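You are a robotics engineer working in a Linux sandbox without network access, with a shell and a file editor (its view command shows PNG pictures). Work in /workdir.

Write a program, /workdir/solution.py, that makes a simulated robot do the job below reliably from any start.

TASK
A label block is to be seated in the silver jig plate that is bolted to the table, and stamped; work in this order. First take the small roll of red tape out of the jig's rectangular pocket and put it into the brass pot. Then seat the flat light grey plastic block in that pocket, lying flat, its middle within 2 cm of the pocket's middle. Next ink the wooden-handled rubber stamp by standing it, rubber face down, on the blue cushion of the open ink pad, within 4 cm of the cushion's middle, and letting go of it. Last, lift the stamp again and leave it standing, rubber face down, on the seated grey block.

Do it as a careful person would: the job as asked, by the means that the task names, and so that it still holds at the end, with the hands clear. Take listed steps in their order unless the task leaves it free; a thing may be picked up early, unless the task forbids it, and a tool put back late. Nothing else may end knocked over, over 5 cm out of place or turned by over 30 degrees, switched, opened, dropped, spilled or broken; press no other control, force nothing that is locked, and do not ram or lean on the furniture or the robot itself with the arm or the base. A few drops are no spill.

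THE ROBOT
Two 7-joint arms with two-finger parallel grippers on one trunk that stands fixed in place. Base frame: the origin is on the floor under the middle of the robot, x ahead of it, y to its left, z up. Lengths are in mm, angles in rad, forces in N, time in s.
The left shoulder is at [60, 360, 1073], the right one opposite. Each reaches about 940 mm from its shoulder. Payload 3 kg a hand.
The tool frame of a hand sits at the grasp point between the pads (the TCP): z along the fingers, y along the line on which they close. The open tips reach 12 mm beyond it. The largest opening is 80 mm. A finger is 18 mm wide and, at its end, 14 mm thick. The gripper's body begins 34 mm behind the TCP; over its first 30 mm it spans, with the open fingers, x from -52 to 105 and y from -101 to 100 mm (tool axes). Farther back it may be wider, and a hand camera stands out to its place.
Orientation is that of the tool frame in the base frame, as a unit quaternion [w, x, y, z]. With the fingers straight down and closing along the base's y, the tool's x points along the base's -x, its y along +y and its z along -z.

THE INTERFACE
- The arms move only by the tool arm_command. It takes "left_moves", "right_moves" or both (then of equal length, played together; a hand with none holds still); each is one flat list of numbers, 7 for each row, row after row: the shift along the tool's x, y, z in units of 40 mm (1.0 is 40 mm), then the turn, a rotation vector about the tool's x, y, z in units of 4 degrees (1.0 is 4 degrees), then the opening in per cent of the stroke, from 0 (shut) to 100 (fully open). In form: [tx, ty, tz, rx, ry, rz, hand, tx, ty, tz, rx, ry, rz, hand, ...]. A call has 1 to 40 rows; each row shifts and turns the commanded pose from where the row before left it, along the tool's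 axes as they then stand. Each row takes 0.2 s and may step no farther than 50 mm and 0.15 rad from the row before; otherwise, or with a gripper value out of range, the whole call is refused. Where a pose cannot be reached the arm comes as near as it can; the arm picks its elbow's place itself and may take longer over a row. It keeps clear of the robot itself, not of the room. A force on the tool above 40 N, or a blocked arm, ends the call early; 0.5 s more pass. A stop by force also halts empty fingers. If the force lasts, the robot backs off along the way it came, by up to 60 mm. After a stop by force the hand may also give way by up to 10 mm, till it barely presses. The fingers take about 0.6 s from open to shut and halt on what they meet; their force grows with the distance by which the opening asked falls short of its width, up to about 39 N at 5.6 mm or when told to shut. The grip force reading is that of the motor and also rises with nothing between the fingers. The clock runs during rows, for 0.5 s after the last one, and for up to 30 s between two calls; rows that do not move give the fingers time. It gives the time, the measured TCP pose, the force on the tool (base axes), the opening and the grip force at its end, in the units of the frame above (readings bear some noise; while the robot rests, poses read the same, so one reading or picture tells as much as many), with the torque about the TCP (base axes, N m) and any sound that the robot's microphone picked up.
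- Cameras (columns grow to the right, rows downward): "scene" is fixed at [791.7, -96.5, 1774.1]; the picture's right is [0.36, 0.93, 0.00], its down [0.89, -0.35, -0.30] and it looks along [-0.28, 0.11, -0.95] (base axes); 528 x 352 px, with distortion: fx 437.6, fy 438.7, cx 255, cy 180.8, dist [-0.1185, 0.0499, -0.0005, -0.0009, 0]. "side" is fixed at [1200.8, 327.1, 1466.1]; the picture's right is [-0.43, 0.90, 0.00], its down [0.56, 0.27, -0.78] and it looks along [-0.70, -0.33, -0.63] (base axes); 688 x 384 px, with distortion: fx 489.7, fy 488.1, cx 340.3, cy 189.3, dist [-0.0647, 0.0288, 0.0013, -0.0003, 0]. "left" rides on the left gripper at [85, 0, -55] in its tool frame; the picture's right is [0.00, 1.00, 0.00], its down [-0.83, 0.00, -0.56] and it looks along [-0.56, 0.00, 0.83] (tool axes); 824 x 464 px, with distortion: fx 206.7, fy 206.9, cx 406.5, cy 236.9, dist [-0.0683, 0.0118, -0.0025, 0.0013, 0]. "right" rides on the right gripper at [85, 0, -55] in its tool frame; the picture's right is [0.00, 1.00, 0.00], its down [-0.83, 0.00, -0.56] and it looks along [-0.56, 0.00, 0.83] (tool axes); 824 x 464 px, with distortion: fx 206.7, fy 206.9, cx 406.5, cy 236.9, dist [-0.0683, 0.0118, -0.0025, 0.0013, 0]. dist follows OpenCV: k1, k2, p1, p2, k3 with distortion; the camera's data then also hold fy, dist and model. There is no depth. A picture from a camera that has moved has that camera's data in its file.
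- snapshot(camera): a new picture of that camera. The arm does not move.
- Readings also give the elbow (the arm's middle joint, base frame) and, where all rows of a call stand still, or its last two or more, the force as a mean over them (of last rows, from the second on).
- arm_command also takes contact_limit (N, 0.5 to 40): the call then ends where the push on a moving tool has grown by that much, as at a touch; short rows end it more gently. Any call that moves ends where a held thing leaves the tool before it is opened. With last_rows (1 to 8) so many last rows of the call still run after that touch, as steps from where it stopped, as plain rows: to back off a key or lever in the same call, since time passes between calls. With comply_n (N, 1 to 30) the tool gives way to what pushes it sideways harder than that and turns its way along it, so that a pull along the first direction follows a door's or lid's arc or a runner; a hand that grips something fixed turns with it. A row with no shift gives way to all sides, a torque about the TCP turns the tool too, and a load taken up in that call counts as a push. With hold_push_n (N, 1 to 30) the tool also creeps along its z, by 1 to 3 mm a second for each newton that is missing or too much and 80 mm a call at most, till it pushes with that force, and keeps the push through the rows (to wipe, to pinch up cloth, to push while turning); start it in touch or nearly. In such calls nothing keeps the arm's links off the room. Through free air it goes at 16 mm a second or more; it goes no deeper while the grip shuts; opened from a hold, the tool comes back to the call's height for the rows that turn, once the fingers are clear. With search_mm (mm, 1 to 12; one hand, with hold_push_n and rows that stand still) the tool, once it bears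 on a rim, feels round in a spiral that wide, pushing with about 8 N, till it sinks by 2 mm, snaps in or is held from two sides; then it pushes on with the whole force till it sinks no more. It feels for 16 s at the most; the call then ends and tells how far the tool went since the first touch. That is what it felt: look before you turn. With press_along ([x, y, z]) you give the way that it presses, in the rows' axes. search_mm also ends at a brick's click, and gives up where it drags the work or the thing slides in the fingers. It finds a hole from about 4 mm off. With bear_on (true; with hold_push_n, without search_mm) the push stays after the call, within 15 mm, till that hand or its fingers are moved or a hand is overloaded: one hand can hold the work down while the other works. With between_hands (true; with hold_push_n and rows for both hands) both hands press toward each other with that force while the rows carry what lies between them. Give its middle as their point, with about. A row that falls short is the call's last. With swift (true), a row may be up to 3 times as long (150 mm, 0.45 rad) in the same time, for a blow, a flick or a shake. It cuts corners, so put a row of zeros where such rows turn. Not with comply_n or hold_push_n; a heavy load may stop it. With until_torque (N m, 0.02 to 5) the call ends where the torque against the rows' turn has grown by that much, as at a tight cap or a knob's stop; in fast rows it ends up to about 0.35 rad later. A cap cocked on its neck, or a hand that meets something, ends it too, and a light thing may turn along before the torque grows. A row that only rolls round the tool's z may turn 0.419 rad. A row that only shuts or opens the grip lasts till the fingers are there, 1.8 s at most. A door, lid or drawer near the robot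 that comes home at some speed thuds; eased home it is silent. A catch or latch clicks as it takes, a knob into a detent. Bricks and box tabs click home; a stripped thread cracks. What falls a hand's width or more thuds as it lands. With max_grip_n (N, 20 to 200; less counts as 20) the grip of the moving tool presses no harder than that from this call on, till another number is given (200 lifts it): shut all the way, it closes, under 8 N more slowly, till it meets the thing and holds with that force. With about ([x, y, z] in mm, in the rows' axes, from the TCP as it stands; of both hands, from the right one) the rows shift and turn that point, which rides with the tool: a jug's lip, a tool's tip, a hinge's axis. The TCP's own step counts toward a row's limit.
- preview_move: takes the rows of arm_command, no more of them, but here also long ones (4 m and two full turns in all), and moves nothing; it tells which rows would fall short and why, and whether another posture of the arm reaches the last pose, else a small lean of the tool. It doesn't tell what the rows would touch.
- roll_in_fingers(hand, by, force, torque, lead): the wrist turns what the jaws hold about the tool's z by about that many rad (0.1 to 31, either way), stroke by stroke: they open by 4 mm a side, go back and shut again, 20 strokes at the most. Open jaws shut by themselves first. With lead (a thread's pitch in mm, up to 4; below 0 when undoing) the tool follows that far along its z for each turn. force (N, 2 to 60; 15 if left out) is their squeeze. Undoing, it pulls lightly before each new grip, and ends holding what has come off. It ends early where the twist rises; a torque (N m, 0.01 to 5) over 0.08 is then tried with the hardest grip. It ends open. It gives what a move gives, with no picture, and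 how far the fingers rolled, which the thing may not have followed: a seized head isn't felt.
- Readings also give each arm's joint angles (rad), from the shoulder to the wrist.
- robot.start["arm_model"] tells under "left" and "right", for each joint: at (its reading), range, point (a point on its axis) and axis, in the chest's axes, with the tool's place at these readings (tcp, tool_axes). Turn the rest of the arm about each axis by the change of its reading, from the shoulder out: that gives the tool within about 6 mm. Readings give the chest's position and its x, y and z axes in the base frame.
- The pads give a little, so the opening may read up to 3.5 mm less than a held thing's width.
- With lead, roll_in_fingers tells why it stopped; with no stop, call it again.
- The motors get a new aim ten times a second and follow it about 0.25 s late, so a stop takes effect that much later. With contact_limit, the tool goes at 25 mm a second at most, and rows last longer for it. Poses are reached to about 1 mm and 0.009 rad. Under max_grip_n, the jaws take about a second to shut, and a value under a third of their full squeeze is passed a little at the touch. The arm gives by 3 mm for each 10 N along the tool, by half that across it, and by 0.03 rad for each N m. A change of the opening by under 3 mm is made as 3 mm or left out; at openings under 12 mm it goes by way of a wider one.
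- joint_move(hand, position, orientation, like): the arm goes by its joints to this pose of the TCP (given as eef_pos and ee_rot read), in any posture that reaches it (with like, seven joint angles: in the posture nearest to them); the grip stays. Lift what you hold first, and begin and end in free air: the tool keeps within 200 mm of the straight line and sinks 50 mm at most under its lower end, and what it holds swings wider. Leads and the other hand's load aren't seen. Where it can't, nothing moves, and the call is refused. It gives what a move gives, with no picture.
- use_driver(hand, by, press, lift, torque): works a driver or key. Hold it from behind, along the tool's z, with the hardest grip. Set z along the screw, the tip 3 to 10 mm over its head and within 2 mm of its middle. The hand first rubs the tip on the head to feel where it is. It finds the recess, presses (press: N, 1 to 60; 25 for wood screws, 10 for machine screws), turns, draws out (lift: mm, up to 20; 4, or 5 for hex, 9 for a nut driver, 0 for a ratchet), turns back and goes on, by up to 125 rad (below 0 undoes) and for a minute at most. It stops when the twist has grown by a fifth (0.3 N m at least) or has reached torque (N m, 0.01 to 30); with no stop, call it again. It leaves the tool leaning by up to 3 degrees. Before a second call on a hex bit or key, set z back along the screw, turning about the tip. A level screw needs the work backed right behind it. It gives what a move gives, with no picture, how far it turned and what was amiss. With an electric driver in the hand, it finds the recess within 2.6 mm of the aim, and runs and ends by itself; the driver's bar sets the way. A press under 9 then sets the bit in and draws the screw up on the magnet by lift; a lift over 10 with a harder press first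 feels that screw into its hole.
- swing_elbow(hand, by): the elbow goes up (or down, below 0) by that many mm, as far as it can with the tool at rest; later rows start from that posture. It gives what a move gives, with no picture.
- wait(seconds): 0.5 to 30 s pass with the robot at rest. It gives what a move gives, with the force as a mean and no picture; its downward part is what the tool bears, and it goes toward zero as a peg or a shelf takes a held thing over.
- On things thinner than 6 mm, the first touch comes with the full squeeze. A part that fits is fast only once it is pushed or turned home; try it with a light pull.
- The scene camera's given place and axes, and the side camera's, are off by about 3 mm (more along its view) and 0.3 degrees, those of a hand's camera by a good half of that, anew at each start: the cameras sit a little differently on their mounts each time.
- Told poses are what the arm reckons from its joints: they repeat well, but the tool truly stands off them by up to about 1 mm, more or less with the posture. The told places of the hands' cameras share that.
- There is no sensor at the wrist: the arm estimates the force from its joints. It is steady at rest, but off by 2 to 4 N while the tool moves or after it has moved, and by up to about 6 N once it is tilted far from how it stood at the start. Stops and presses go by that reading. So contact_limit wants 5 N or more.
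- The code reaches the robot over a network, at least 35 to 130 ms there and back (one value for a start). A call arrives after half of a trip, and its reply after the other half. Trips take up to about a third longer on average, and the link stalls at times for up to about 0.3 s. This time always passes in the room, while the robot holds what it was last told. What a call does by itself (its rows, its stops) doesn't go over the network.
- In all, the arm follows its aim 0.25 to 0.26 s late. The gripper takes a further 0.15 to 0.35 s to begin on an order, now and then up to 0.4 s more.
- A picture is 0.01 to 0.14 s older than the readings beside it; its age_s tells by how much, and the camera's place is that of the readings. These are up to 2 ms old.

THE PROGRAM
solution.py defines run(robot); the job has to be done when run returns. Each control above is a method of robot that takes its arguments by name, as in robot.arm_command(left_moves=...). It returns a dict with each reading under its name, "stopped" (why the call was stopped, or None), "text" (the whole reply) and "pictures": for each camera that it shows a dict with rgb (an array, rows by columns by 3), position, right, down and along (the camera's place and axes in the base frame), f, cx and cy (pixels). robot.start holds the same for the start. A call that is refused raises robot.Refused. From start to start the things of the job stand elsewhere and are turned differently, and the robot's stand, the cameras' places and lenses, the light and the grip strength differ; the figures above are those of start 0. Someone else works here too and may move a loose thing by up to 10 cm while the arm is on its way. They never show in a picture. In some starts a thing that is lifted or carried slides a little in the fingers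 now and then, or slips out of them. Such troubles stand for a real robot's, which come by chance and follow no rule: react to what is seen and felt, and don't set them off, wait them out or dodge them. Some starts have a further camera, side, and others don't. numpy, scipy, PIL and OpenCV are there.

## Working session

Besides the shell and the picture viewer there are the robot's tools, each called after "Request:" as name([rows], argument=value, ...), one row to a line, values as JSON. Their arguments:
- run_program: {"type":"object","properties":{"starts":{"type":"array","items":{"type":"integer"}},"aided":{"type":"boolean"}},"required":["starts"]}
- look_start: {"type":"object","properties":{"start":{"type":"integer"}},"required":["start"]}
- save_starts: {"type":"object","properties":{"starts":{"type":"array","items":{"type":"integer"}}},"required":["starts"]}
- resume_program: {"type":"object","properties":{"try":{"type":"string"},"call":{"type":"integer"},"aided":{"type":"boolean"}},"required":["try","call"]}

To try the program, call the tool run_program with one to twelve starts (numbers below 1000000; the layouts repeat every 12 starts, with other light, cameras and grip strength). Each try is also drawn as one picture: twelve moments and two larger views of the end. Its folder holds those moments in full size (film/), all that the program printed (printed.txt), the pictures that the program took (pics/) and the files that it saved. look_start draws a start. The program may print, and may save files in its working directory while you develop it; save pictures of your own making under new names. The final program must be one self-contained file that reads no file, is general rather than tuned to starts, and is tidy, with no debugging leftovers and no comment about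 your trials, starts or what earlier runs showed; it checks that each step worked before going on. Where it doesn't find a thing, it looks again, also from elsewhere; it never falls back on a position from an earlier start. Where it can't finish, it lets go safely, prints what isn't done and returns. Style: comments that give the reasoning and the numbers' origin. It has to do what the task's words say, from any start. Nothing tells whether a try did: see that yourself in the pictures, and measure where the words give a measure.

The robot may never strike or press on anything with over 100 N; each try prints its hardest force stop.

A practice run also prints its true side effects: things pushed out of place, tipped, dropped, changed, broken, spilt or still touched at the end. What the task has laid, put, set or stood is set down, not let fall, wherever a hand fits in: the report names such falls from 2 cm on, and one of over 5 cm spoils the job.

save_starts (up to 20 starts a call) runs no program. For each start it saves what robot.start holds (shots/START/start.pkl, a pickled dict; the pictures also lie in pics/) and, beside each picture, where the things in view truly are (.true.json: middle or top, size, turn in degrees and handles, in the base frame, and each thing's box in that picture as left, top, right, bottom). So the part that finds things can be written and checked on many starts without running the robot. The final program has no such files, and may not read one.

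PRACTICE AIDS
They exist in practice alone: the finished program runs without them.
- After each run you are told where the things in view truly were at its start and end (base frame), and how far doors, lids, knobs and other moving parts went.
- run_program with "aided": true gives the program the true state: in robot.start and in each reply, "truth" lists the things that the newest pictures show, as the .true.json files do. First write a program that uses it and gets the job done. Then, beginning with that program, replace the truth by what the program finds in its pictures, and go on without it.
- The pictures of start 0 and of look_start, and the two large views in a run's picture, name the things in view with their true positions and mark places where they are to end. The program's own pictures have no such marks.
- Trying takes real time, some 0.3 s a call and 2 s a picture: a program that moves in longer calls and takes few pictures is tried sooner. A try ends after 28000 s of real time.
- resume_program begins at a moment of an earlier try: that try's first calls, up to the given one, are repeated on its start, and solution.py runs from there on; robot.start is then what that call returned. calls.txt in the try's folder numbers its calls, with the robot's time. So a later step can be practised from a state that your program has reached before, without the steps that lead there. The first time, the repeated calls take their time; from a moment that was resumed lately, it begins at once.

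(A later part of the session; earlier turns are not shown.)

```bash
cd /workdir; cat src/a_head.py src/b_vision.py
```

```text
"""Tape into the pot, block into the jig, ink the stamp, stand it on the block.

Lengths are in mm and angles in degrees, in the robot's base frame.  The sizes
of the things were measured on pictures of them and by touching them; where
they stand is found anew in the pictures, and again before each grip.
"""
import contextlib
import functools
import itertools
import math

import cv2
import numpy as np
from scipy.ndimage import binary_fill_holes
from scipy.optimize import minimize
from scipy.spatial.transform import Rotation

UP = np.array([0.0, 0.0, 1.0])
TABLE = 780.0                    # the bench top above the floor
TALLEST = 145.0                  # the spindle, the tallest thing on it, is 138 high
JIG = (170.0, 125.0, 15.0)       # length, width, height of the rim
POCKET = (124.0, 84.0, 10.0)     # length, width, height of the floor
BLOCK = (120.0, 80.0, 12.0)
CUSHION = (96.0, 58.0, 14.0)
PAD = (110.0, 144.0, 16.0)       # the open case: the lid lies beside the cushion
TAPE_RADIUS, TAPE_WIDTH = 31.0, 19.0
POT_RADIUS, POT_HEIGHT, POT_FLOOR = 42.0, 80.0, 4.0
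KNOB = 62.0                      # the middle of the stamp's knob above its rubber


def turn(axis, angle):
    c, s = math.cos(math.radians(angle)), math.sin(math.radians(angle))
    return np.array({'x': ((1, 0, 0), (0, c, -s), (0, s, c)),
                     'y': ((c, 0, s), (0, 1, 0), (-s, 0, c)),
                     'z': ((c, -s, 0), (s, c, 0), (0, 0, 1))}[axis])


def heading(angle):
    return np.array([np.cos(np.radians(angle)), np.sin(np.radians(angle)), 0.0])


def bearing(vector):
    return math.degrees(math.atan2(vector[1], vector[0]))


def wrap(angle, period=360.0):
    return (angle + period / 2) % period - period / 2


def apart(a, b):
    """Distance on the level."""
    return float(np.hypot(a[0] - b[0], a[1] - b[1]))


def lattice(xs, ys, zs):
    return np.array(list(itertools.product(xs, ys, zs)), float)


def box(length, width, low, high, y=0.0):
    return lattice((-length / 2, length / 2), (y - width / 2, y + width / 2), (low, high))


def lathe(*rings):
    """A convex body of revolution, from (radius, height) pairs."""
    return np.array([radius * heading(angle) + z * UP
                     for radius, z in rings for angle in range(0, 360, 15)])


# Each shape is a list of convex parts.  The origin is in the middle of the
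# underside, except for the tape, which has it in its centre.  What is carried
# has its points so close together that no other thing fits between them.
SHAPES = {
    'tape': [lathe((TAPE_RADIUS, -TAPE_WIDTH / 2), (TAPE_RADIUS, TAPE_WIDTH / 2))],
    'pot': [lathe((33.5, 0), (POT_RADIUS, POT_HEIGHT))],
    'stamp': [box(62, 32, 0, 17), lathe((6.5, 16), (6.5, 34)),
              lathe((6.5, 34), (13.5, 53), (15.5, 60), (12, 71), (2, 76))],
    'pad': [box(PAD[0], PAD[1], 0, PAD[2], y=36.5)],
    'block': [lattice(np.linspace(-0.5, 0.5, 7) * BLOCK[0], np.linspace(-0.5, 0.5, 5) * BLOCK[1], (0, BLOCK[2]))],
    'jig': [box(JIG[0], JIG[1], 0, JIG[2])],
}
# What the cameras pick out of the flat things is their upper face alone.
FACES = {**SHAPES,
         'stamp': [box(60, 29, 12, 16), *SHAPES['stamp'][1:]],
         'pad': [box(CUSHION[0], CUSHION[1], CUSHION[2], CUSHION[2])],
         'block': [box(BLOCK[0], BLOCK[1], BLOCK[2], BLOCK[2])],
         'jig': [box(JIG[0], JIG[1], JIG[2], JIG[2])]}
# These may show the thing's colour or not: one side of the stamp bears a grey label.
FRINGES = {'stamp': [box(61, 31, 4, 16)]}


class Thing:
    """A thing at a pose.  `doubt` is how far off that pose may be."""

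    def __init__(self, name, at, axes, doubt=0.0):
        self.name, self.at, self.axes, self.doubt = name, np.array(at, float), axes, doubt

    @property
    def yaw(self):
        return bearing(self.axes[:, 0])

    @property
    def upright(self):
        return abs(self.axes[2, 2]) > 0.9

    def parts(self, shapes=SHAPES):
        return [part @ self.axes.T + self.at for part in shapes.get(self.name, ())]

    def faces(self):
        """What a camera picks out of it.  Of the stamp's base that is the side that is up."""
        if self.name == 'stamp' and abs(self.axes[2, 1]) > 0.7:
            return self.parts({'stamp': [box(60, 2, 5, 16, y=15 * np.sign(self.axes[2, 1])), *SHAPES['stamp'][1:]]})
        return self.parts(FACES)

    def local(self, point):
        return (np.asarray(point) - self.at) @ self.axes

    def covers(self, point, size, margin=0.0):
        x, y, _ = self.local([point[0], point[1], self.at[2]])
        return abs(x) < size[0] / 2 + margin and abs(y) < size[1] / 2 + margin


class Setback(Exception):
    """A step did not go as planned; the job goes on from a fresh look."""


class Slip(Setback):
    """What was held has left the fingers."""


class NoGrip(Setback):
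    """Every grip on a thing is blocked or out of reach."""


# ---------------------------------------------------------------- pictures

def disc(radius):
    size = 2 * max(int(round(radius)), 1) + 1
    return cv2.getStructuringElement(cv2.MORPH_ELLIPSE, (size, size))


def opened(mask, radius):
    return cv2.morphologyEx(mask.astype(np.uint8), cv2.MORPH_OPEN, disc(radius)) > 0


def closed(mask, radius):
    return cv2.morphologyEx(mask.astype(np.uint8), cv2.MORPH_CLOSE, disc(radius)) > 0


def grown(mask, radius):
    return cv2.dilate(mask.astype(np.uint8), disc(radius)) > 0


def paint(shape, outlines):
    """A mask of the convex hulls of sets of pixel positions."""
    mask = np.zeros(shape, np.uint8)
    for points in outlines:
        hull = cv2.convexHull(np.round(np.clip(points, -4000, 4000) * 16).astype(np.int32))
        cv2.fillConvexPoly(mask, hull, 1, cv2.LINE_8, 4)
    return mask


def tints(rgb):
    """Logs of red and of blue over green, which shading leaves alone."""
    log = np.log(rgb + 4)
    return log[..., ::2] - log[..., 1:2]


def colour_cast(picture):
    """A camera's tint of grey, from a wide view: the floor and the robot are grey and fill
    about half of it, so theirs is the commonest tint.  Dark and clipped pixels tell nothing."""
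    rgb = cv2.GaussianBlur(np.asarray(picture['rgb'], np.float32), (0, 0), 0.6)
    found = tints(rgb[(rgb[..., 1] > 60) & (rgb.max(axis=2) < 250)])
    counts, edges, _ = np.histogram2d(*found.T, bins=200, range=[(-0.5, 0.5)] * 2)
    peak = np.unravel_index(np.argmax(cv2.GaussianBlur(counts, (0, 0), 5.0)), counts.shape)
    return ((edges[:-1] + edges[1:]) / 2)[list(peak)]


class View:
    """A picture without its lens distortion, sorted into colours."""

    BORDER = 30  # straightening pushes the picture's corners outward

    def __init__(self, picture, cast, own_parts=()):
        self.at = np.array(picture['position'], float)
        self.axes = np.array([picture[key] for key in ('right', 'down', 'along')], float)
        lens = np.array([[picture['f'], 0, picture['cx']],
                         [0, picture.get('fy', picture['f']), picture['cy']], [0, 0, 1]])
        self.lens = lens + [[0, 0, self.BORDER], [0, 0, self.BORDER], [0, 0, 0]]
        raw = np.asarray(picture['rgb'], np.float32)
        self.shape = tuple(side + 2 * self.BORDER for side in raw.shape[:2])
        maps = cv2.initUndistortRectifyMap(lens, np.array(picture.get('dist', [0.0] * 5)), None,
                                           self.lens, self.shape[::-1], cv2.CV_32FC1)
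        rgb = cv2.remap(raw, *maps, cv2.INTER_LINEAR, borderMode=cv2.BORDER_REPLICATE)
        self.seen = cv2.remap(np.ones(raw.shape[:2], np.uint8), *maps, cv2.INTER_NEAREST) > 0
        self.sort_colours(cv2.GaussianBlur(rgb, (0, 0), 0.6), cast)
        if len(own_parts):
            self.seen &= ~grown(self.outline(own_parts), 3)

    def sort_colours(self, rgb, cast):
        tint = (tints(rgb) - cast).astype(np.float32)
        self.light, red, yellow = rgb[..., 1], tint[..., 0], -tint[..., 1]
        self.table = (red > 0.07) & (red < 0.42) & (yellow < 0.8 * red)
        self.grey = (np.hypot(red, yellow) < 0.09) | (rgb.min(axis=2) > 215)
        # Blur spreads the tape's strong red over a dark ground: its outline is where that has halved.
        excess = rgb[..., 0] - rgb[..., 1]
        self.colour = {
            'tape': (red > 0.42) & (yellow < 0.5 * red) & (excess > 0.5 * cv2.dilate(excess, disc(3))),
            'pot': (yellow > 0.35) & (red > 0.1 * yellow) & (red < 0.42 * yellow),
            'stamp': (yellow > 0.18) & (red > 0.42 * yellow) & (red < 1.1 * yellow),
            'pad': (yellow < -0.2) & (red < -0.08),
        }

    def depth(self, points):
        return (points - self.at) @ self.axes[2]

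    def project(self, points):
        local = (points - self.at) @ self.axes.T @ self.lens.T
        return local[..., :2] / np.maximum(local[..., 2:], 1.0)

    def at_height(self, pixel, z):
        """Where the ray through a pixel meets a level, or None."""
        ray = np.linalg.solve(self.lens, [pixel[0], pixel[1], 1.0]) @ self.axes
        run = (z - self.at[2]) / ray[2]
        return self.at + run * ray if run > 0 else None

    def sample(self, image, points):
        """The image's values where a grid of points appears, 0 outside."""
        pixels = self.project(points).astype(np.float32)
        pixels[self.depth(points) < 5] = -9
        return cv2.remap(image.astype(np.float32), pixels, None, cv2.INTER_LINEAR)

    def outline(self, parts):
        return paint(self.shape, [self.project(part) for part in parts]) > 0

    def grain(self, point):
        """The width of one pixel on a level face at that point."""
        offset = point - self.at
        distance = np.linalg.norm(offset)
        slant = distance / max(abs(offset[2]), 1.0)
        return distance * np.sqrt(slant) / self.lens[0, 0]


def fit(view, weight, posed, units, size=160):
    """Move a shape till its outline holds the most weight.

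    `posed` turns a vector of changes into a Thing, and `units` are the first
    steps.  The picture is enlarged to `size` pixels across the shape, so that
    the outline settles on fractions of a pixel.
    """
    pixels = view.project(np.vstack(posed(np.zeros(len(units))).faces()))
    low, high = pixels.min(axis=0), pixels.max(axis=0)
    span = max(high - low) + 4
    scale, corner = size / span, low - 0.4 * span
    width, height = np.ceil((high - low + 0.8 * span) * scale).astype(int)
    crop = cv2.warpAffine(weight, np.column_stack([np.eye(2), -corner]) * scale, (width, height))

    def loss(steps):
        thing = posed(steps * units)
        face, fringe = [paint(crop.shape, [(view.project(part) - corner) * scale for part in parts])
                        for parts in (thing.faces(), thing.parts(FRINGES))]
        return -float(np.dot(crop.ravel(), (face | fringe & (crop > 0)).ravel())) / scale ** 2

    steps = np.zeros(len(units))
    for stride in (1.0, 0.3):
        simplex = steps + np.vstack([np.zeros(len(units)), stride * np.eye(len(units))])
        best = minimize(loss, steps, method='Nelder-Mead', options={
            'initial_simplex': simplex, 'xatol': 0.02, 'fatol': np.inf, 'maxfev': 200})
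        steps = best.x
    return posed(steps * units), -best.fun


def sliding(thing):
    """The poses of a thing that is shifted and turned on what it stands on."""
    def posed(change):
        axes = turn('z', change[2]) @ thing.axes if len(change) > 2 else thing.axes
        return Thing(thing.name, thing.at + [change[0], change[1], 0.0], axes)
    return posed


def centroid(mask):
    moments = cv2.moments(mask.astype(np.uint8), True)
    return np.array([moments['m10'], moments['m01']]) / max(moments['m00'], 1.0)


class Patch:
    """A patch of one thing's colour, to be explained by a pose of that thing."""

    def __init__(self, view, name, mask):
        self.view, self.name = view, name
        hull = paint(view.shape, [np.argwhere(mask)[:, ::-1]]) > 0
        # Of a convex thing the bore, or what stands in or on it, counts too.
        self.mask = (hull if len(FACES[name]) == 1 else binary_fill_holes(mask)) & view.seen
        self.middle = centroid(self.mask)
        # Other coloured things may stand in front, so they count neither way; nor does the stamp's white label.
        others = np.any([opened(other, 2) for other in view.colour.values()], axis=0)
        self.clear = view.seen & (self.mask | ~others)
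        self.open = self.clear & (self.mask | ~(hull & view.grey))
        self.weight = cv2.GaussianBlur((self.mask - 0.5).astype(np.float32) * self.open, (0, 0), 1.5)

    def overlap(self, thing):
        outline = (self.view.outline(thing.faces()) & self.open
                   | self.view.outline(thing.parts(FRINGES)) & self.mask)
        return (outline & self.mask).sum() / max((outline | self.mask).sum(), 1)

    def in_sight(self, thing):
        """The share of the thing's outline that is inside the picture and that nothing hides."""
        outline = self.view.outline(thing.faces())
        pixels = self.view.project(np.vstack(thing.faces())).astype(np.float32)
        framed = paint(self.view.shape, [pixels]).sum() / max(cv2.contourArea(cv2.convexHull(pixels)), 1)
        return min(framed, 1.0) * (outline & self.clear).sum() / max(outline.sum(), 1)

    def explain(self, guesses, units):
        """Fit the two likeliest guesses; gives the better and its overlap with the patch."""
        def gain(thing):
            return self.weight[self.view.outline(thing.faces())].sum()
        fits = [fit(self.view, self.weight, sliding(guess), np.array(units))
                for guess in sorted(guesses, key=gain, reverse=True)[:2]]
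        thing = max(fits, key=lambda found: found[1])[0]
        return thing, self.overlap(thing)


def with_label(view, patch, wood):
    """With its white label up, the fallen stamp shows little wood but its handle.  Yields the patch
    joined with each smaller white one that it meets, and with the base's ends, which are within 34 mm."""
    area = patch.sum()  # the handle's is 34 mm squared
    wood = wood & (cv2.distanceTransform((~patch).astype(np.uint8), cv2.DIST_L2, 5) < np.sqrt(area))
    white = view.grey & (view.light > np.median(view.light[patch]))
    _, labels, stats, _ = cv2.connectedComponentsWithStats(white.astype(np.uint8))
    for label in np.unique(labels[grown(patch, 3)]):
        if 0.1 * area < stats[label, cv2.CC_STAT_AREA] < area:
            yield closed(wood | (labels == label), 2)
    if wood.sum() > 1.03 * area:  # on the pale jig the label can't be told
        yield wood


def patches(view, name, *also):
    """The masks of the larger patches of a thing's colour, the largest first."""
    mask = np.any([view.colour[key] for key in (name, *also)], axis=0) & view.seen
    if name == 'stamp':  # the tape's core and the pot's fringe have the colour of wood
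        mask &= ~closed(opened(view.colour['tape'], 1), 8) & ~grown(opened(view.colour['pot'], 2), 2)
    mask = opened(mask, 1)
    count, labels, stats, _ = cv2.connectedComponentsWithStats(grown(mask, 2).astype(np.uint8))
    for label in 1 + np.argsort(-stats[1:, cv2.CC_STAT_AREA])[:12]:
        patch = mask & (labels == label)
        if patch.sum() >= 30:
            yield patch
            if name == 'stamp':
                yield from with_label(view, patch, mask)


def fit_plate(view, guess):
    """Settle the jig's or the block's upper face on its bright outline.

    The weight is brightness less its local mean, so only outlines count and
    a bright neighbour or the floor behind doesn't draw the face away.
    """
    for blur in (6.0, 2.0):  # mm: first to catch the outline, then to be exact
        inside = view.outline(guess.faces()) & view.seen
        around = grown(inside, 20) & view.table & view.seen
        if inside.sum() < 50 or around.sum() < 50:
            return None
        dark, pale = np.median(view.light[around]), np.percentile(view.light[inside], 35)
        level = np.clip((view.light - dark) / max(pale - dark, 20.0), 0, 1)
        seen = view.seen.astype(np.float32)
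        sigma = max(blur * view.lens[0, 0] / view.depth(guess.at), 1.0)
        fine, broad = [cv2.GaussianBlur(level * seen, (0, 0), s) / (cv2.GaussianBlur(seen, (0, 0), s) + 1e-3)
                       for s in (0.5 * sigma, 1.5 * sigma)]
        guess, _ = fit(view, (fine - broad) * seen, sliding(guess), np.array([blur, blur, blur / 2]), 360)
    return guess
```

```bash
cd /workdir; cat src/c_bench.py
```

```text
# ---------------------------------------------------------------- the bench

# In the order in which they are looked for: the later ones may rest on the earlier.
NAMES = ('pad', 'jig', 'block', 'pot', 'tape', 'stamp')
WORK_RADIUS = 1100.0  # neither arm gets farther from the robot's middle
SHIFT = 130.0         # the other worker may move a thing by 100 mm, and pictures err
CELL = 5.0            # the maps' cells
MARGIN = 9.0          # the hand's least clearance: a picture's error and the maps' coarseness
TIGHT = 1.0           # the same where nothing else works; a brush then ends the move, by touch
# The maps cover all that the arms can reach, to either side.
CORNER = np.array([-500.0, -1300.0])
GRID = np.stack(np.meshgrid(np.arange(CORNER[0], 1200, CELL), np.arange(CORNER[1], 1300, CELL),
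                            [0.0], indexing='ij'), axis=-1)[:, :, 0]


def cells(points):
    """Map positions of points, as (column, row) like the pixels of a picture."""
    return ((np.asarray(points)[..., :2] - CORNER) / CELL)[..., ::-1]


def on_map(chart, points):
    index = np.round(cells(points)).astype(int)
    return chart[np.clip(index[..., 1], 0, chart.shape[0] - 1),
                 np.clip(index[..., 0], 0, chart.shape[1] - 1)]


def footprint(parts):
    return paint(GRID.shape[:2], [cells(part) for part in parts]) > 0


def inset(mask):
    """For each cell of a mask, the distance to the nearest cell outside it."""
    return cv2.distanceTransform(mask.astype(np.uint8), cv2.DIST_L2, 5) * CELL


class Bench:
    """What is known of the bench and of the things on it."""

    def __init__(self):
        self.things = {}
        self.extent = np.ones(GRID.shape[:2], bool)  # the top, and 50 mm more before its front edge
        self.top = self.inside = self.bare = None
        self.fixtures = []              # (height, distance map) of all that isn't a known thing
        self.edge = self.inward = None  # a point of the front edge, and the way in from it
        self.margin = MARGIN

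    # -- the top and its front edge

    @staticmethod
    def stretch(views):
        """The points of the largest stretch of the top's red-brown colour."""
        coloured = np.any([view.sample(view.table & view.seen, GRID + TABLE * UP) > 0.5
                           for view in views], axis=0)
        bare = opened(coloured, 2)
        count, labels, stats, _ = cv2.connectedComponentsWithStats(grown(bare, 8).astype(np.uint8))
        if count < 2:
            raise Setback('the bench is not in sight')
        return GRID[bare & (labels == 1 + np.argmax(stats[1:, cv2.CC_STAT_AREA]))]

    def find_top(self, scene, others=()):
        """The top is the rectangle round that stretch.  Its front edge is taken from the scene
        camera, which is over the bench: from before it one also sees its front, in the same colour."""
        points = self.stretch([scene])
        nearest = points[np.argmin(np.linalg.norm(points, axis=1))]

        def straightness(angle):  # how much of the top lies along its front if that is the way in
            depth = points @ heading(angle)
            return np.sum(depth < np.percentile(depth, 0.1) + 15)

        self.inward = max(bearing(nearest) + np.arange(-45, 45, 0.5), key=straightness)
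        frame = turn('z', self.inward)
        low, high = np.percentile(points @ frame, (0.05, 99.95), axis=0)
        self.edge = frame @ [low[0], (low[1] + high[1]) / 2, TABLE]
        self.fit_edge(scene, self.edge, (high[1] - low[1]) / 2, 25.0)
        frame = turn('z', self.inward)
        low, high = np.percentile(self.stretch([scene, *others]) @ frame, (0.05, 99.95), axis=0)
        low[0] = self.edge @ frame[:, 0] - 50
        self.extent = footprint([(box(*(high - low)[:2], 0, 0) + (low + high) / 2) @ frame.T])
        self.trim_top()

    def trim_top(self):
        """Cut the map at the front edge as last seen: the scene camera alone may put it 10 mm off."""
        self.top = self.extent & (self.from_edge(GRID) > -CELL / 2)
        self.inside = inset(self.top)

    def fit_edge(self, view, near, span, slack):
        """Fit the front edge to where the top's colour ends; says whether it was seen."""
        inward, left = heading(self.inward), heading(self.inward + 90)
        foot = self.edge + left * ((near - self.edge) @ left)
        along, across = np.arange(-span, span, 4.0), np.arange(-slack, slack, 0.5)
        grid = foot + along[:, None, None] * left + across[None, :, None] * inward
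        colour = view.sample(view.table, grid)
        # The best place for a step from 0 to 1 in each line across the edge.
        step = np.argmin(np.cumsum(colour - 0.5, axis=1), axis=1)
        good = ((view.sample(view.seen, grid).min(axis=1) > 0.5)
                & (colour[:, :8].mean(axis=1) < 0.2) & (colour[:, -8:].mean(axis=1) > 0.8))
        if good.sum() < 20:
            return False
        points = np.column_stack([along, across[step]])[good].astype(np.float32)
        dx, dy, x, y = cv2.fitLine(points, cv2.DIST_WELSCH, 1.5, 0.001, 0.001).ravel()
        self.edge = foot + x * left + y * inward
        self.inward -= np.degrees(np.arctan(dy / dx))
        self.trim_top()
        return True

    def from_edge(self, points):
        return (points - self.edge) @ heading(self.inward)

    # -- the things

    def tape_in_pot(self):
        tape, pot = self.things.get('tape'), self.things.get('pot')
        return bool(tape and pot and apart(tape.at, pot.at) < POT_RADIUS)

    def support(self, name, point):
        """The height of what a thing at that place would rest on."""
        height = TABLE
        jig, pad, block, pot = (self.things.get(key) for key in ('jig', 'pad', 'block', 'pot'))
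        if jig and jig.covers(point, JIG):
            height += POCKET[2] if jig.covers(point, POCKET) else JIG[2]
        if pad and pad.covers(point, CUSHION):
            height = TABLE + CUSHION[2]
        if block and name != 'block' and block.covers(point, BLOCK):
            height = block.at[2] + BLOCK[2]
        if pot and name == 'tape' and apart(pot.at, point) < POT_RADIUS:
            height = TABLE + POT_FLOOR
        return height

    def rested(self, name, at, axes):
        """A thing let down on what is under its middle.  The fallen stamp
        rests on its base and its knob, and slopes where those are on different levels."""
        thing, body = Thing(name, at, axes), np.vstack(SHAPES[name]) @ axes.T
        floor = TABLE if name in ('pot', 'pad') else self.support(name, at + (body.min(axis=0) + body.max(axis=0)) / 2)
        if name == 'stamp' and not thing.upright:
            floor = np.mean([self.support(name, at + axes @ (x, 0, 8.5)) for x in (-25, 25)])
            slope = (self.support(name, at + KNOB * axes[:, 2]) - floor) / KNOB
            thing.axes = Rotation.from_rotvec(slope * np.cross(axes[:, 2], UP)).as_matrix() @ axes
        thing.at[2] = floor - body[:, 2].min()
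        return thing

    def settle(self, patch, guess):
        """Shift a guess till its outline is centred on the patch, resting on what is under it."""
        view, thing = patch.view, guess
        for _ in range(3):  # the place tells the support, and the support the place
            thing = self.rested(guess.name, thing.at, guess.axes)
            outline, heights = view.outline(thing.faces()) & patch.open, np.vstack(thing.parts())[:, 2]
            level = (heights.min() + heights.max()) / 2
            seen, meant = view.at_height(patch.middle, level), view.at_height(centroid(outline), level)
            if outline.any() and seen is not None and meant is not None:
                thing.at += seen - meant
        return thing

    def guesses(self, patch, posture, yaws):
        """Poses of a thing in one posture whose outlines sit on the patch and are about its size."""
        name, face = patch.name, np.vstack(FACES[patch.name]) @ posture.T
        middle = (face.min(axis=0) + face.max(axis=0)) / 2
        point = patch.view.at_height(patch.middle, TABLE + middle[2] - min(face[:, 2].min(), 0.0))
        if point is None or np.hypot(*point[:2]) > WORK_RADIUS or not on_map(grown(self.top, 6), point):
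            return []
        guesses = [Thing(name, point - turn('z', yaw) @ middle, turn('z', yaw) @ posture) for yaw in yaws]
        sizes = [(patch.view.outline(guess.faces()) & patch.open).sum() for guess in guesses]
        if not 0.4 * min(sizes) < patch.mask.sum() < 2.5 * max(sizes):
            return []
        return [self.settle(patch, guess) for guess in guesses]

    def plausible(self, thing, within):
        """On the bench, not too far from where it was, and not the pot's side, which mirrors wood and red."""
        middle = np.vstack(thing.faces()).mean(axis=0)
        known, pot = self.things.get(thing.name), self.things.get('pot')
        return (on_map(self.top, middle) and (not known or apart(thing.at, known.at) < within)
                and (thing.name != 'stamp' or not pot or apart(middle, pot.at) > POT_RADIUS))

    def find_coloured(self, view, name, least, within):
        """The tape, pot, stamp or pad, if a pose of it overlaps a patch by at least that share."""
        level, half_turn, full_turn = np.eye(3), range(0, 180, 20), range(0, 360, 20)
        postures = {'pot': [(level, [0], 0.0)], 'pad': [(level, half_turn, 0.0)],
                    'tape': [(level, [0], 0.0), (turn('x', 90), half_turn, 0.0)],
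                    # Fallen, it lies on a long side or, more rarely, leans on an end and the knob.
                    'stamp': [(level, half_turn, 0.0), (turn('x', 91), full_turn, 0.0),
                              (turn('y', 109), full_turn, 0.05)]}[name]
        known = self.things.get(name)
        best, best_overlap = None, least
        # The tape in the pot hides much of the brass, so the two make one patch.
        for mask in patches(view, name, *['tape'] * (name == 'pot' and self.tape_in_pot())):
            patch = Patch(view, name, mask)
            if name == 'tape' and self.in_pot(patch):
                return Thing(name, self.things['pot'].at + (POT_FLOOR + TAPE_RADIUS) * UP, turn('x', 90))
            for posture, yaws, handicap in postures:
                guesses = best_overlap < 0.88 and self.guesses(patch, posture, yaws)
                if not guesses:
                    continue
                thing, overlap = patch.explain(guesses, (6.0, 6.0, 10.0) if len(yaws) > 1 else (6.0, 6.0))
                # From afar two postures can look alike: a change of posture has to be plain.
                overlap -= handicap + 0.08 * (thing.upright != (known.upright if known else True))
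                if overlap > best_overlap and patch.in_sight(thing) > least - 0.1 and self.plausible(thing, within):
                    best, best_overlap = thing, overlap
        if best and name == 'pad':
            best = max(best, Thing(name, best.at, turn('z', 180) @ best.axes), key=lambda pad: self.lid_fits(view, pad))
        return best

    def lid_fits(self, view, pad):
        """The pad's lid is on the side where the bench is hidden, and stays there once that is known."""
        if 'pad' in self.things:
            return -abs(wrap(pad.yaw - self.things['pad'].yaw))
        lid = np.array([(x, y, 5) for x in range(-45, 50, 10) for y in range(45, 105, 10)]) @ pad.axes.T + pad.at
        return np.mean(view.sample(~view.table & ~view.colour['pot'], lid[None]) * on_map(self.top, lid))

    def in_pot(self, patch):
        """Whether the patch shows within the pot's mouth, and fills some of it."""
        pot = self.things.get('pot')
        if not pot or patch.view.depth(pot.at) < 50:
            return False
        mouth = patch.view.outline([lathe((POT_RADIUS + 3, POT_HEIGHT)) + pot.at])
        return (patch.mask & mouth).sum() > max(0.9 * patch.mask.sum(), 0.04 * mouth.sum())

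    def find_plate(self, view, name):
        """The jig or the block: a pale grey rectangle of its size with the bench around it."""
        length, width, height = JIG if name == 'jig' else BLOCK
        level = GRID + (TABLE + height) * UP
        seen = (view.sample(view.seen, level) > 0.5) & self.top
        table = (view.sample(view.table, level) > 0.5) & seen
        if table.sum() < 200:
            return None
        # Against the bench nearby the plates are twice as bright or more; glare and the pad's lid less.
        light = view.sample(view.light, level)
        total, count = [cv2.blur(values * table, (51, 51)) for values in (light, np.ones_like(light))]
        bright = light * count > 1.5 * total
        pale, table = bright & (view.sample(view.grey, level) > 0.5), table & ~bright
        others = [part for key, thing in self.things.items()
                  if key != name and key in ('jig', 'pad') for part in thing.parts()]
        seen &= ~footprint(others) & ~grown(view.sample(view.colour['tape'], level) > 0.5, 1)
        charts = [(np.where(pale, 1.0, -1.0 * table) * seen).astype(np.float32),
                  (table & seen).astype(np.float32), seen.astype(np.float32)]
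        best, best_score = None, 0.0
        for yaw in range(0, 180, 6):
            face, rim = [paint((53, 53), [cells(box(length + more, width + more, 0, 0) @ turn('z', yaw).T
                                                + np.append(CORNER + 26 * CELL, 0))]).astype(np.float32)
                         for more in (-5, 25)]
            rim -= face
            filled, framed, face_seen, rim_seen = [cv2.filter2D(charts[index], -1, kernel / kernel.sum())
                                                   for index, kernel in ((0, face), (1, rim), (2, face), (2, rim))]
            # A third of it may be hidden or overhang; what shows has to be right.
            right = (face_seen > 0.55) & (filled > 0.85 * face_seen) & (framed > 0.42 * rim_seen)
            score = (filled + 0.7 * framed) * right
            cell = np.unravel_index(np.argmax(score), score.shape)
            if score[cell] > best_score:
                best, best_score = Thing(name, GRID[cell] + TABLE * UP, turn('z', yaw)), score[cell]
        return best and fit_plate(view, best)

    def block_in_place(self, view):
        """Whether the block hides the bench where it is thought to lie, but for a rim of 4 mm."""
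        block = self.things['block']
        face = lattice(*[np.linspace(-0.5, 0.5, 15) * (side - 8) for side in BLOCK[:2]], [BLOCK[2]])
        face = face[None] @ block.axes.T + block.at
        return view.sample(view.table & view.seen, face).sum() < 0.05 * view.sample(view.seen, face).sum()

    def find_on_jig(self, view):
        """The block on the jig, grey on grey, seen from straight above: the rectangle of its size
        with the most edges along its sides and the fewest within.  The empty pocket looks much
        the same, so only a touch tells that the block is there."""
        jig, best, best_score = self.things['jig'], None, -np.inf
        span = np.arange(-150.0, 151.0)                 # a millimetre apart
        height = BLOCK[2] + (POCKET[2] + JIG[2]) / 2    # midway between seated and not
        square = np.stack(np.meshgrid(span, span, [height], indexing='ij'), axis=-1)[:, :, 0]
        sides = [np.full((int(across) + 1, int(along) - 8), -3 / across / along, np.float32)
                 for across, along in (BLOCK[:2], BLOCK[1::-1])]
        for kernel in sides:
            kernel[:5] = kernel[-5:] = 0
            kernel[[0, -1]] = 0.5 / kernel.shape[1]
        over_jig = np.abs(span) < 70
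        for yaw in jig.yaw + np.arange(0, 180, 1.5):
            grid = square @ turn('z', yaw).T + jig.at
            shade = cv2.GaussianBlur(view.sample(np.log(view.light + 4), grid), (0, 0), 0.8)
            # A faint edge counts nearly as much as a stark one, such as the jig's own outline.
            along, across = [np.tanh(np.abs(slope) / 0.015) for slope in np.gradient(shade)]
            score = cv2.filter2D(along, -1, sides[0]) + cv2.filter2D(across, -1, sides[1].T)
            score[~np.outer(over_jig, over_jig)] = -np.inf
            cell = np.unravel_index(np.argmax(score), score.shape)
            if score[cell] > best_score:
                best, best_score = Thing('block', (*grid[cell][:2], TABLE + JIG[2]), turn('z', yaw), 5.0), score[cell]
        return best

    def update(self, view, wanted, others=(), within=SHIFT):
        """Take in what a picture shows near where things were; gives those of the wanted that it doesn't.

        The others are seen in passing, often aslant or half hidden, so they
        count only where the picture is good and they have plainly moved.
        """
        missing = []
        for name in (name for name in NAMES if name in wanted or name in others):
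            least, reach = (0.65, within) if name in wanted else (0.8, SHIFT)
            if name in ('jig', 'block'):
                thing = self.find_plate(view, name)
            else:
                thing = self.find_coloured(view, name, least, reach)
            if not thing or not self.plausible(thing, reach):
                missing += [name] * (name in wanted)
                continue
            thing.doubt = 2 + 4 * view.grain(thing.at)
            known = self.things.get(name)
            moved = not known or apart(thing.at, known.at) > thing.doubt + known.doubt
            if name in wanted:  # a coarse sight that agrees with a fine one doesn't replace it
                take = moved or thing.upright != known.upright or thing.doubt < max(known.doubt, 10)
            else:
                take = known and moved and thing.upright == known.upright and thing.doubt < 15
            if take:
                if name == 'pot' and self.tape_in_pot():  # what is in it has gone along
                    self.things['tape'].at[:2] = thing.at[:2]
                self.things[name] = thing
        return missing

    # -- what is in the way

    def chart_fixtures(self, views, shoulders):
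        """Heights of what else stands on the bench.

        A place is free from that height up at which a camera sees the bench
        or a known thing through it.  Stretches under 45 mm wide that hide the
        bench (ports, scratches, the cord) are flat.
        """
        known = [part for thing in self.things.values() for part in thing.parts()]
        clear = [(view, (view.table | grown(view.outline(known), 3)) & view.seen) for view in views]
        self.fixtures, standing = [], self.inside > 20
        for height in (45.0, 70.0, 95.0, 120.0):
            free = np.any([view.sample(mask, GRID + (TABLE + height) * UP) > 0.5 for view, mask in clear], axis=0)
            standing = opened(standing & ~opened(free, 2), 4)
            self.fixtures.append((TABLE + min(height + 25, TALLEST), inset(~standing)))
        # Beside the bench nothing was measured, and a cabinet stands there: keep above 1080.
        beside = (self.from_edge(GRID) > -110) & (inset(~self.top) > 140)
        self.fixtures.append((1080.0, inset(~beside)))
        # The robot itself: each arm's column, and the beam that they stand on.
        self.fixtures += [(1140.0, inset(~footprint([lathe((80, 0)) + shoulder]))) for shoulder in shoulders]
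        self.fixtures.append((745.0, inset(~footprint([box(420, 1100, 0, 0)]))))
        self.bare = self.top & closed(views[0].sample(views[0].table & views[0].seen, GRID + TABLE * UP) > 0.5, 1)
        self.bare |= footprint(known) & self.top

    def obstacles(self, but=(), with_top=False):
        """The fixtures and all things but those named."""
        layers = self.fixtures + [(TABLE, inset(~self.top))] * with_top
        for name, thing in self.things.items():
            if name not in but:
                layers += [(part[:, 2].max(), inset(~footprint([part]))) for part in thing.parts()]
        return Obstacles(layers, self.margin)

    def all_round(self):
        """What the forearm has to keep off.  It never comes as low as the tape."""
        return self.obstacles(but=['tape'], with_top=True)

    def free_spots(self, name):
        """(cost, place) of bare places, 25 mm apart, to set a thing down on.  It needs 39 mm around it, and
        is better off with more, since the map errs.  On a crowded bench the block's top will do for the tape."""
        others = [part for key, thing in self.things.items() if key != name for part in thing.parts()]
        room = np.minimum(inset(self.bare & ~footprint(others)), self.inside - 20)[::5, ::5]
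        spots = [(3 * max(55 - more, 0), place + TABLE * UP)
                 for more, place in zip(room[room > 39], GRID[::5, ::5][room > 39])]
        return spots + [(40.0, self.things['block'].at + BLOCK[2] * UP)] * (name == 'tape')


class Obstacles:
    """Upright prisms, each given by its height and a map of the distance to it."""

    def __init__(self, layers, margin):
        self.margin = margin
        self.heights = np.array([height for height, _ in layers])
        self.maps = np.stack([chart for _, chart in layers], axis=-1)

    def clearance(self, points):
        above = np.maximum(points[:, 2:] - self.heights, 0)
        return float(np.hypot(on_map(self.maps, points), above).min())

    def lift(self, points, margin):
        """By how much the points must rise to pass over all that is within the margin."""
        needed = self.heights + margin - points[:, 2:]
        return np.max(needed, where=on_map(self.maps, points) < margin, initial=-np.inf)
```

```bash
cd /workdir; cat src/d_arm.py
```

```text
# ---------------------------------------------------------------- the arms
# A hand's pose is (x, y, z, yaw, pitch, roll).  With all angles 0 the fingers
# point down and the camera is on the side toward -x.  Pitch leans the fingers
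# about their closing line, above 0 with the camera under; roll tips that line.

FINGERS_DOWN = np.diag([-1.0, 1.0, -1.0])
STROKE, TIP = 80.0, 12.0
CAMERA = np.array([85.0, 0.0, -55.0])


def pose_at(point, yaw, pitch=0.0, roll=0.0):
    return np.array([*point, yaw, pitch, roll], float)


def axes_of(pose):
    return turn('z', pose[3]) @ turn('y', -pose[4]) @ turn('x', -pose[5]) @ FINGERS_DOWN


def pose_of(point, axes):
    lean = axes @ FINGERS_DOWN
    return pose_at(point, bearing(lean[:, 0]), bearing((np.hypot(*lean[:2, 0]), lean[2, 0])),
                   -bearing((lean[2, 2], lean[2, 1])))


def shifted(pose, offset):
    return pose + [*offset, 0, 0, 0]


def placed(points, pose):
    return points @ axes_of(pose).T + pose[:3]


def between(start, end, step, angle):
    """Poses from start (left out) to end, no more than a step and an angle apart."""
    change = end - start
    count = int(np.ceil(max(np.linalg.norm(change[:3]) / step, np.linalg.norm(change[3:]) / angle, 1)))
    return [start + change * (index + 1) / count for index in range(count)]


def in_hand(thing, pose):
    axes = axes_of(pose)
    return Thing(thing.name, (thing.at - pose[:3]) @ axes, axes.T @ thing.axes)


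def in_room(held, pose):
    return Thing(held.name, placed(held.at, pose), axes_of(pose) @ held.axes)


def hand_for(held, at, axes):
    """The hand's pose that brings what it holds to that place and attitude."""
    hand = axes @ held.axes.T
    return pose_of(at - hand @ held.at, hand)


def finger_parts(gap):
    """Both fingers in the tool's frame: 14 mm thick at the tip, 27 at the root."""
    return [np.vstack([lattice((-9, 9), side * (gap / 2 + np.array([0, 14])), [TIP]),
                       lattice((-13, 13), side * (gap / 2 + np.array([0, 27])), [-34])])
            for side in (-1, 1)]


# The underside of the gripper, its box at the back, the camera, the flange's socket, and the wrist.
HAND = np.vstack([lattice((-28, 0, 28), np.linspace(-101, 101, 13), (-36, -66)),
                  lattice([-53], (-30, 0, 30), (-46, -76)),
                  lattice((55, 80, 103), (-22, 0, 22), (-54, -84)),
                  lattice((-28, 0, 28), (-92, -70, 70, 92), (-92, -115, -138)),
                  lathe((50, -105), (55, -140), (85, -175), (100, -215))])


@functools.lru_cache
def hand_points(gap):
    return np.vstack([HAND, *finger_parts(gap), *[(part[:4] + part[4:]) / 2 for part in finger_parts(gap)]])


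class Chain:
    """The joints of one arm, from the robot's own model of it.

    The arm places its elbow by the least change of its joints at each step.
    Doing the same here foretells where its wrist and forearm will be.
    """

    THICKNESS = 58.0  # the radius of the forearm and the wrist

    def __init__(self, start, side):
        model, chest = start['arm_model'][side], np.array(start['chest axes'])
        self.points = np.vstack([model['point'], model['tcp']]) @ chest + start['chest position']
        self.axes = np.array(model['axis']) @ chest
        self.tool = (np.array(model['tool_axes']) @ chest).T
        self.at = np.array(model['at'])
        self.low, self.high = np.array(model['range']).T
        # Half stretched with the fingers down: the elbow straight up, then swung out to either side.
        upright = np.array([0.0, 0.3, 0.0, 1.9, 0.0, np.pi - 2.2, (self.low[6] + self.high[6]) / 2])
        pose, self.stances = self.pose(upright), [upright]
        for swing in (0.6, -0.6, 1.2, -1.2):
            joints = upright
            for _ in range(6):
                joints = self.solve(joints + swing / 6 * np.array([1, 0, -1, 0, 0, 0, 0]), pose)
            self.stances.append(joints)

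    def frames(self, joints):
        """The places of the seven joints and the TCP, the joints' axes, and the tool's."""
        turns = Rotation.from_rotvec(self.axes * (joints - self.at)[:, None]).as_matrix()
        turns = np.array(list(itertools.accumulate(turns, np.matmul)))
        links = np.einsum('nij,nj->ni', turns, np.diff(self.points, axis=0))
        return (np.cumsum([self.points[0], *links], axis=0),
                np.einsum('nij,nj->ni', turns, self.axes), turns[-1] @ self.tool)

    def pose(self, joints):
        points, _, tool = self.frames(joints)
        return pose_of(points[7], tool)

    def clearance(self, joints, obstacles):
        """Of the forearm and the wrist, where the forearm bulges 70 mm along the sixth joint's axis."""
        points, axes, tool = self.frames(joints)
        forearm = np.linspace(points[5], points[3], 5)
        balls = np.vstack([forearm, forearm[:2] + 70 * axes[5], forearm[:2] - 70 * axes[5],
                           points[7] - 207 * tool[:, 2]])
        return obstacles.clearance(balls) - self.THICKNESS

    def solve(self, joints, pose):
        """Joint angles near these for a pose nearby, or None."""
        goal = axes_of(pose)
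        for _ in range(6):
            points, axes, tool = self.frames(joints)
            error = np.append((pose[:3] - points[7]) / 1000, Rotation.from_matrix(goal @ tool.T).as_rotvec())
            if np.abs(error).max() < 0.002:
                return joints
            rates = np.hstack([np.cross(axes, points[7] - points[:7]) / 1000, axes])
            joints = joints + rates @ np.linalg.solve(rates.T @ rates + 1e-5 * np.eye(6), error)
        return None

    def follow(self, joints, poses, obstacles, spare=0.0):
        """The joint angles at the end of a path that begins at these; None if on the way a joint
        comes to its stop or has to whip round, or a link comes too near to something.

        A plan keeps something to spare, so that it still holds from a slightly different posture.
        """
        room = min(8 + 8 * spare, self.clearance(joints, obstacles) - 3)
        low, high = self.low + 0.03 + 0.09 * spare, self.high - 0.03 - 0.09 * spare
        low, high = np.minimum(low, joints - 0.02), np.maximum(high, joints + 0.02)
        for start, end in zip(poses, poses[1:]):
            for pose in between(start, end, 40.0, 10.0):
                last, joints = joints, self.solve(joints, pose)
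                if (joints is None or np.abs(joints - last).max() > 0.8 - 0.3 * spare
                        or (joints < low).any() or (joints > high).any() or self.clearance(joints, obstacles) < room):
                    return None
        return joints


class Arm:
    """One arm: its reach, its rows and its camera."""

    def __init__(self, robot, side):
        self.robot, self.side, self.reading = robot, side, robot.start
        self.sign = 1 if side == 'left' else -1
        self.chain = Chain(robot.start, side)
        self.shoulder = self.chain.points[0]
        self.opening = STROKE
        self.held = None   # the thing in the fingers, in the tool's frame
        self.shunned = []  # poses that it has failed to get to
        self.cast = colour_cast(robot.start['pictures'][side])
        self.mount = np.zeros(3)  # how far its camera sits from where it is said to, in the tool's frame

    @property
    def gap(self):
        return self.reading[self.side + '_finger_gap']

    @property
    def joints(self):
        return np.array(self.reading[self.side + '_joint angles'])

    @property
    def pose(self):
        w, x, y, z = self.reading[self.side + '_ee_rot']
        return self.wound(pose_of(self.reading[self.side + '_eef_pos'],
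                                  Rotation.from_quat([x, y, z, w]).as_matrix()))

    # -- what it can do

    def twist(self, pose):
        """The last joint's turn from the middle of its range, which is 164 degrees each way."""
        return wrap(pose[3] - bearing(pose[:3] - self.shoulder) + 45 * self.sign)

    def wound(self, pose):
        """The same pose, its yaw counted so that no move passes the last joint's stop."""
        middle = bearing(pose[:3] - self.shoulder) - 45 * self.sign
        return pose_at(pose[:3], middle + self.twist(pose), *pose[4:])

    def wrist(self, pose):
        """By the arm's model it lies 207 mm behind the TCP and 88 to the side, about toward the shoulder."""
        along = axes_of(pose)[:, 2]
        behind = pose[:3] - 207 * along
        side = self.shoulder - behind
        side -= along * (side @ along)
        return behind + 88 * side / np.linalg.norm(side)

    def slack(self, pose):
        """The reach to spare: the wrist gets from 230 to 719 mm from the shoulder."""
        distance = np.linalg.norm(self.wrist(pose) - self.shoulder)
        return min(719 - distance, distance - 230)

    def posture_for(self, poses, obstacles, spare=1.0):
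        """Joint angles, aloft over the first of these poses, from which the arm gets
        down to it, through the others and up again.  Or None."""
        top = self.aloft(poses[0])
        turned = np.zeros(7)
        turned[0] = np.radians(bearing(top[:3] - self.shoulder)) * self.chain.axes[0, 2]
        turned[6] = np.radians(self.twist(top)) * self.sign
        for stance in self.chain.stances:
            start = pose_at(self.chain.pose(stance + turned)[:3], top[3])
            joints = self.chain.follow(stance + turned, [start, top], obstacles)
            if joints is not None and self.chain.follow(
                    joints, [top, *poses, self.aloft(poses[-1])], obstacles, spare) is not None:
                return joints.tolist()
        return None

    def drift(self, path, obstacles):
        """How far the third joint, which swings the elbow out, is turned at the end of a path (rad)."""
        return abs(self.chain.follow(self.joints, [self.pose, *path], obstacles)[2])

    def aloft(self, pose):
        """A pose above this one, well within reach, from which a move by the joints is safe:
        it may sink 50 mm, the hand reaches 105 lower, and all on the bench is under 925."""
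        offset = pose[:3] - 207 * axes_of(pose)[:, 2] - self.shoulder
        distance = np.hypot(*offset[:2])
        shift = (np.clip(distance, 380, 640) - distance) * heading(bearing(offset))
        return shifted(pose, shift + max(1090 - pose[2], 0) * UP)

    # -- moving

    def rows(self, poses, step, angle):
        rows, last = [], self.pose
        for target in poses:
            for pose in between(last, target, step, angle):
                axes = axes_of(last)
                spin = Rotation.from_matrix(axes.T @ axes_of(pose)).as_rotvec(degrees=True)
                rows.append([*((pose - last)[:3] @ axes / 40), *(spin / 4), 100 * self.opening / STROKE])
                last = pose
        return rows

    def call(self, control, **arguments):
        try:
            return control(**arguments)
        except self.robot.Refused as refusal:
            raise Setback(f'the {self.side} arm refused: {refusal}') from refusal

    def fail(self, pose, reason):
        self.shunned.append(pose)
        raise Setback(f'the {self.side} arm does not get through: {reason}')

    def preview(self, path):
        """Ask the robot, which also knows its own body, before setting out."""
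        rows = self.rows([*path[:-1:max(len(path) // 12, 1)], path[-1]], 300.0, 45.0)
        text = self.call(self.robot.preview_move, **{self.side + '_moves': np.ravel(rows).tolist()})['text']
        if 'fall short' in text:
            self.fail(path[-1], text)

    def send(self, rows, **options):
        """Play the rows; gives the reason if they were cut short."""
        for first in range(0, len(rows), 40):
            moves = {self.side + '_moves': np.ravel(rows[first:first + 40]).tolist()}
            self.reading = self.call(self.robot.arm_command, **moves, **options)
            if self.reading['stopped']:
                break
        stopped = self.reading['stopped']
        if self.held and ('left the tool' in (stopped or '') or self.gap < 4):
            name, self.held = self.held.name, None
            raise Slip(f'the {name} slipped out of the fingers')
        return stopped

    def move(self, *poses, step=45.0, angle=7.0):
        """Go through the poses in free air."""
        stopped = self.send(self.rows(poses, step, angle))
        miss = self.pose - poses[-1]
        if stopped or np.linalg.norm(miss[:3]) > 8 or np.abs(wrap(miss[3:])).max() > 4:
            self.fail(poses[-1], stopped or 'it fell short')

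    def feel(self, pose, force=6.0):
        """Go slowly toward a pose; says whether the hand touched something on the way.  A stop comes
        0.25 s late, so the last 20 mm, where a touch is likeliest, are taken at 10 mm a second."""
        way = between(self.pose, pose, 2.0, 1.0)
        stopped = self.send(self.rows(way[1:-10:2] + way[-10:], 5.0, 2.5), contact_limit=force)
        if stopped and 'blocked' in stopped:
            self.fail(pose, stopped)
        return bool(stopped)

    def swing(self, pose, joints):
        """Go to a pose by the joints, into that posture."""
        x, y, z, w = Rotation.from_matrix(axes_of(pose)).as_quat().tolist()
        self.reading = self.call(self.robot.joint_move, hand=self.side, position=pose[:3].tolist(),
                                 orientation=[w, x, y, z], like=joints)
        if self.reading['stopped']:
            self.fail(pose, self.reading['stopped'])

    def set_gap(self, opening):
        self.opening = opening
        self.send([[0.0] * 6 + [100 * opening / STROKE]])

    # -- looking

    def body(self):
        """Convex parts that take in the upper arm, the forearm and the hand."""
        points, ball = self.chain.frames(self.joints)[0], lathe((55, -55), (80, 0), (55, 55))
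        behind = points[7] - 150 * axes_of(self.pose)[:, 2]
        return ([np.vstack([ball + start, ball + end]) for start, end in
                 ((points[0], points[3]), (points[3], points[5]), (points[5], behind))]
                + [placed(hand_points(round(self.gap)), self.pose)])

    def view(self):
        """A picture from the hand's camera, in which the hand itself counts as unseen."""
        picture = dict(self.robot.snapshot(camera=self.side)['pictures'][self.side])
        picture['position'] = picture['position'] + axes_of(self.pose) @ self.mount
        own = finger_parts(self.gap) + [lattice((-28, 15), (-101, 101), (-34, -50))]
        return View(picture, self.cast, [placed(part, self.pose) for part in own])

    def calibrate(self):
        """The camera sits up to 5 mm off its told place.  Find that from the open fingers: each black
        pad meets its pale finger 9.6 mm behind its face, along a side and then across its root."""
        corners = np.array([(9, 9.3, TIP), (9, 9.6, -3.7), (-9, 9.8, -3.7)]) + (0, self.gap / 2, 0)
        seam = np.vstack([np.linspace(start, end, 12)[2:-2] for start, end in zip(corners, corners[1:])])
        pale, black = [np.vstack([seam + (0, more, 0), (seam + (0, more, 0)) * (1, -1, 1)]) for more in (1, -1)]
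        view, best = self.view(), np.zeros(3)
        for steps in (np.arange(-7.0, 7.5), np.arange(-1.0, 1.1, 0.2)):
            shifts = best + lattice(steps, steps, steps)
            outside, inside = [view.sample(view.light, placed(points - shifts[:, None], self.pose))
                               for points in (pale, black)]
            best = shifts[np.argmax((outside - inside).sum(axis=1))]
        self.mount += best

    def check_hold(self, view):
        """See how the tape or the stamp lies in the fingers now: between the flat
        pads it can slide two ways and turn about the closing line."""
        pose, held = self.pose, self.held
        expected = view.outline(in_room(held, pose).parts())
        masks = [mask for mask in patches(view, held.name) if (mask & expected).any()]
        if not masks:
            return
        patch = Patch(view, held.name, max(masks, key=lambda mask: (mask & expected).sum()))

        def posed(change):
            out, aside, tilt = np.append(change, (0, 0))[:3]
            tilted = turn('y', tilt)
            return in_room(Thing(held.name, tilted @ held.at + [aside, 0, out], tilted @ held.axes), pose)

        # Held by its faces the tape shows only its rim, which tells no more than how far it has slid out.
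        by_faces = held.name == 'tape' and abs(held.axes[1, 2]) > 0.9
        thing, _ = fit(view, patch.weight, posed, np.array([3.0] if by_faces else [3.0, 3.0, 8.0]))
        # The grip is known to 2 mm, as well as this fit, so only a plainly better pose replaces it.
        # Glare can hide a part of the thing, so some of it has to show where it was not expected.
        stray = (patch.mask & ~grown(expected, 3)).sum() / patch.mask.sum()
        if stray > 0.005 and patch.overlap(thing) > max(patch.overlap(in_room(held, pose)) + 0.05, 0.87):
            self.held = in_hand(thing, pose)
```

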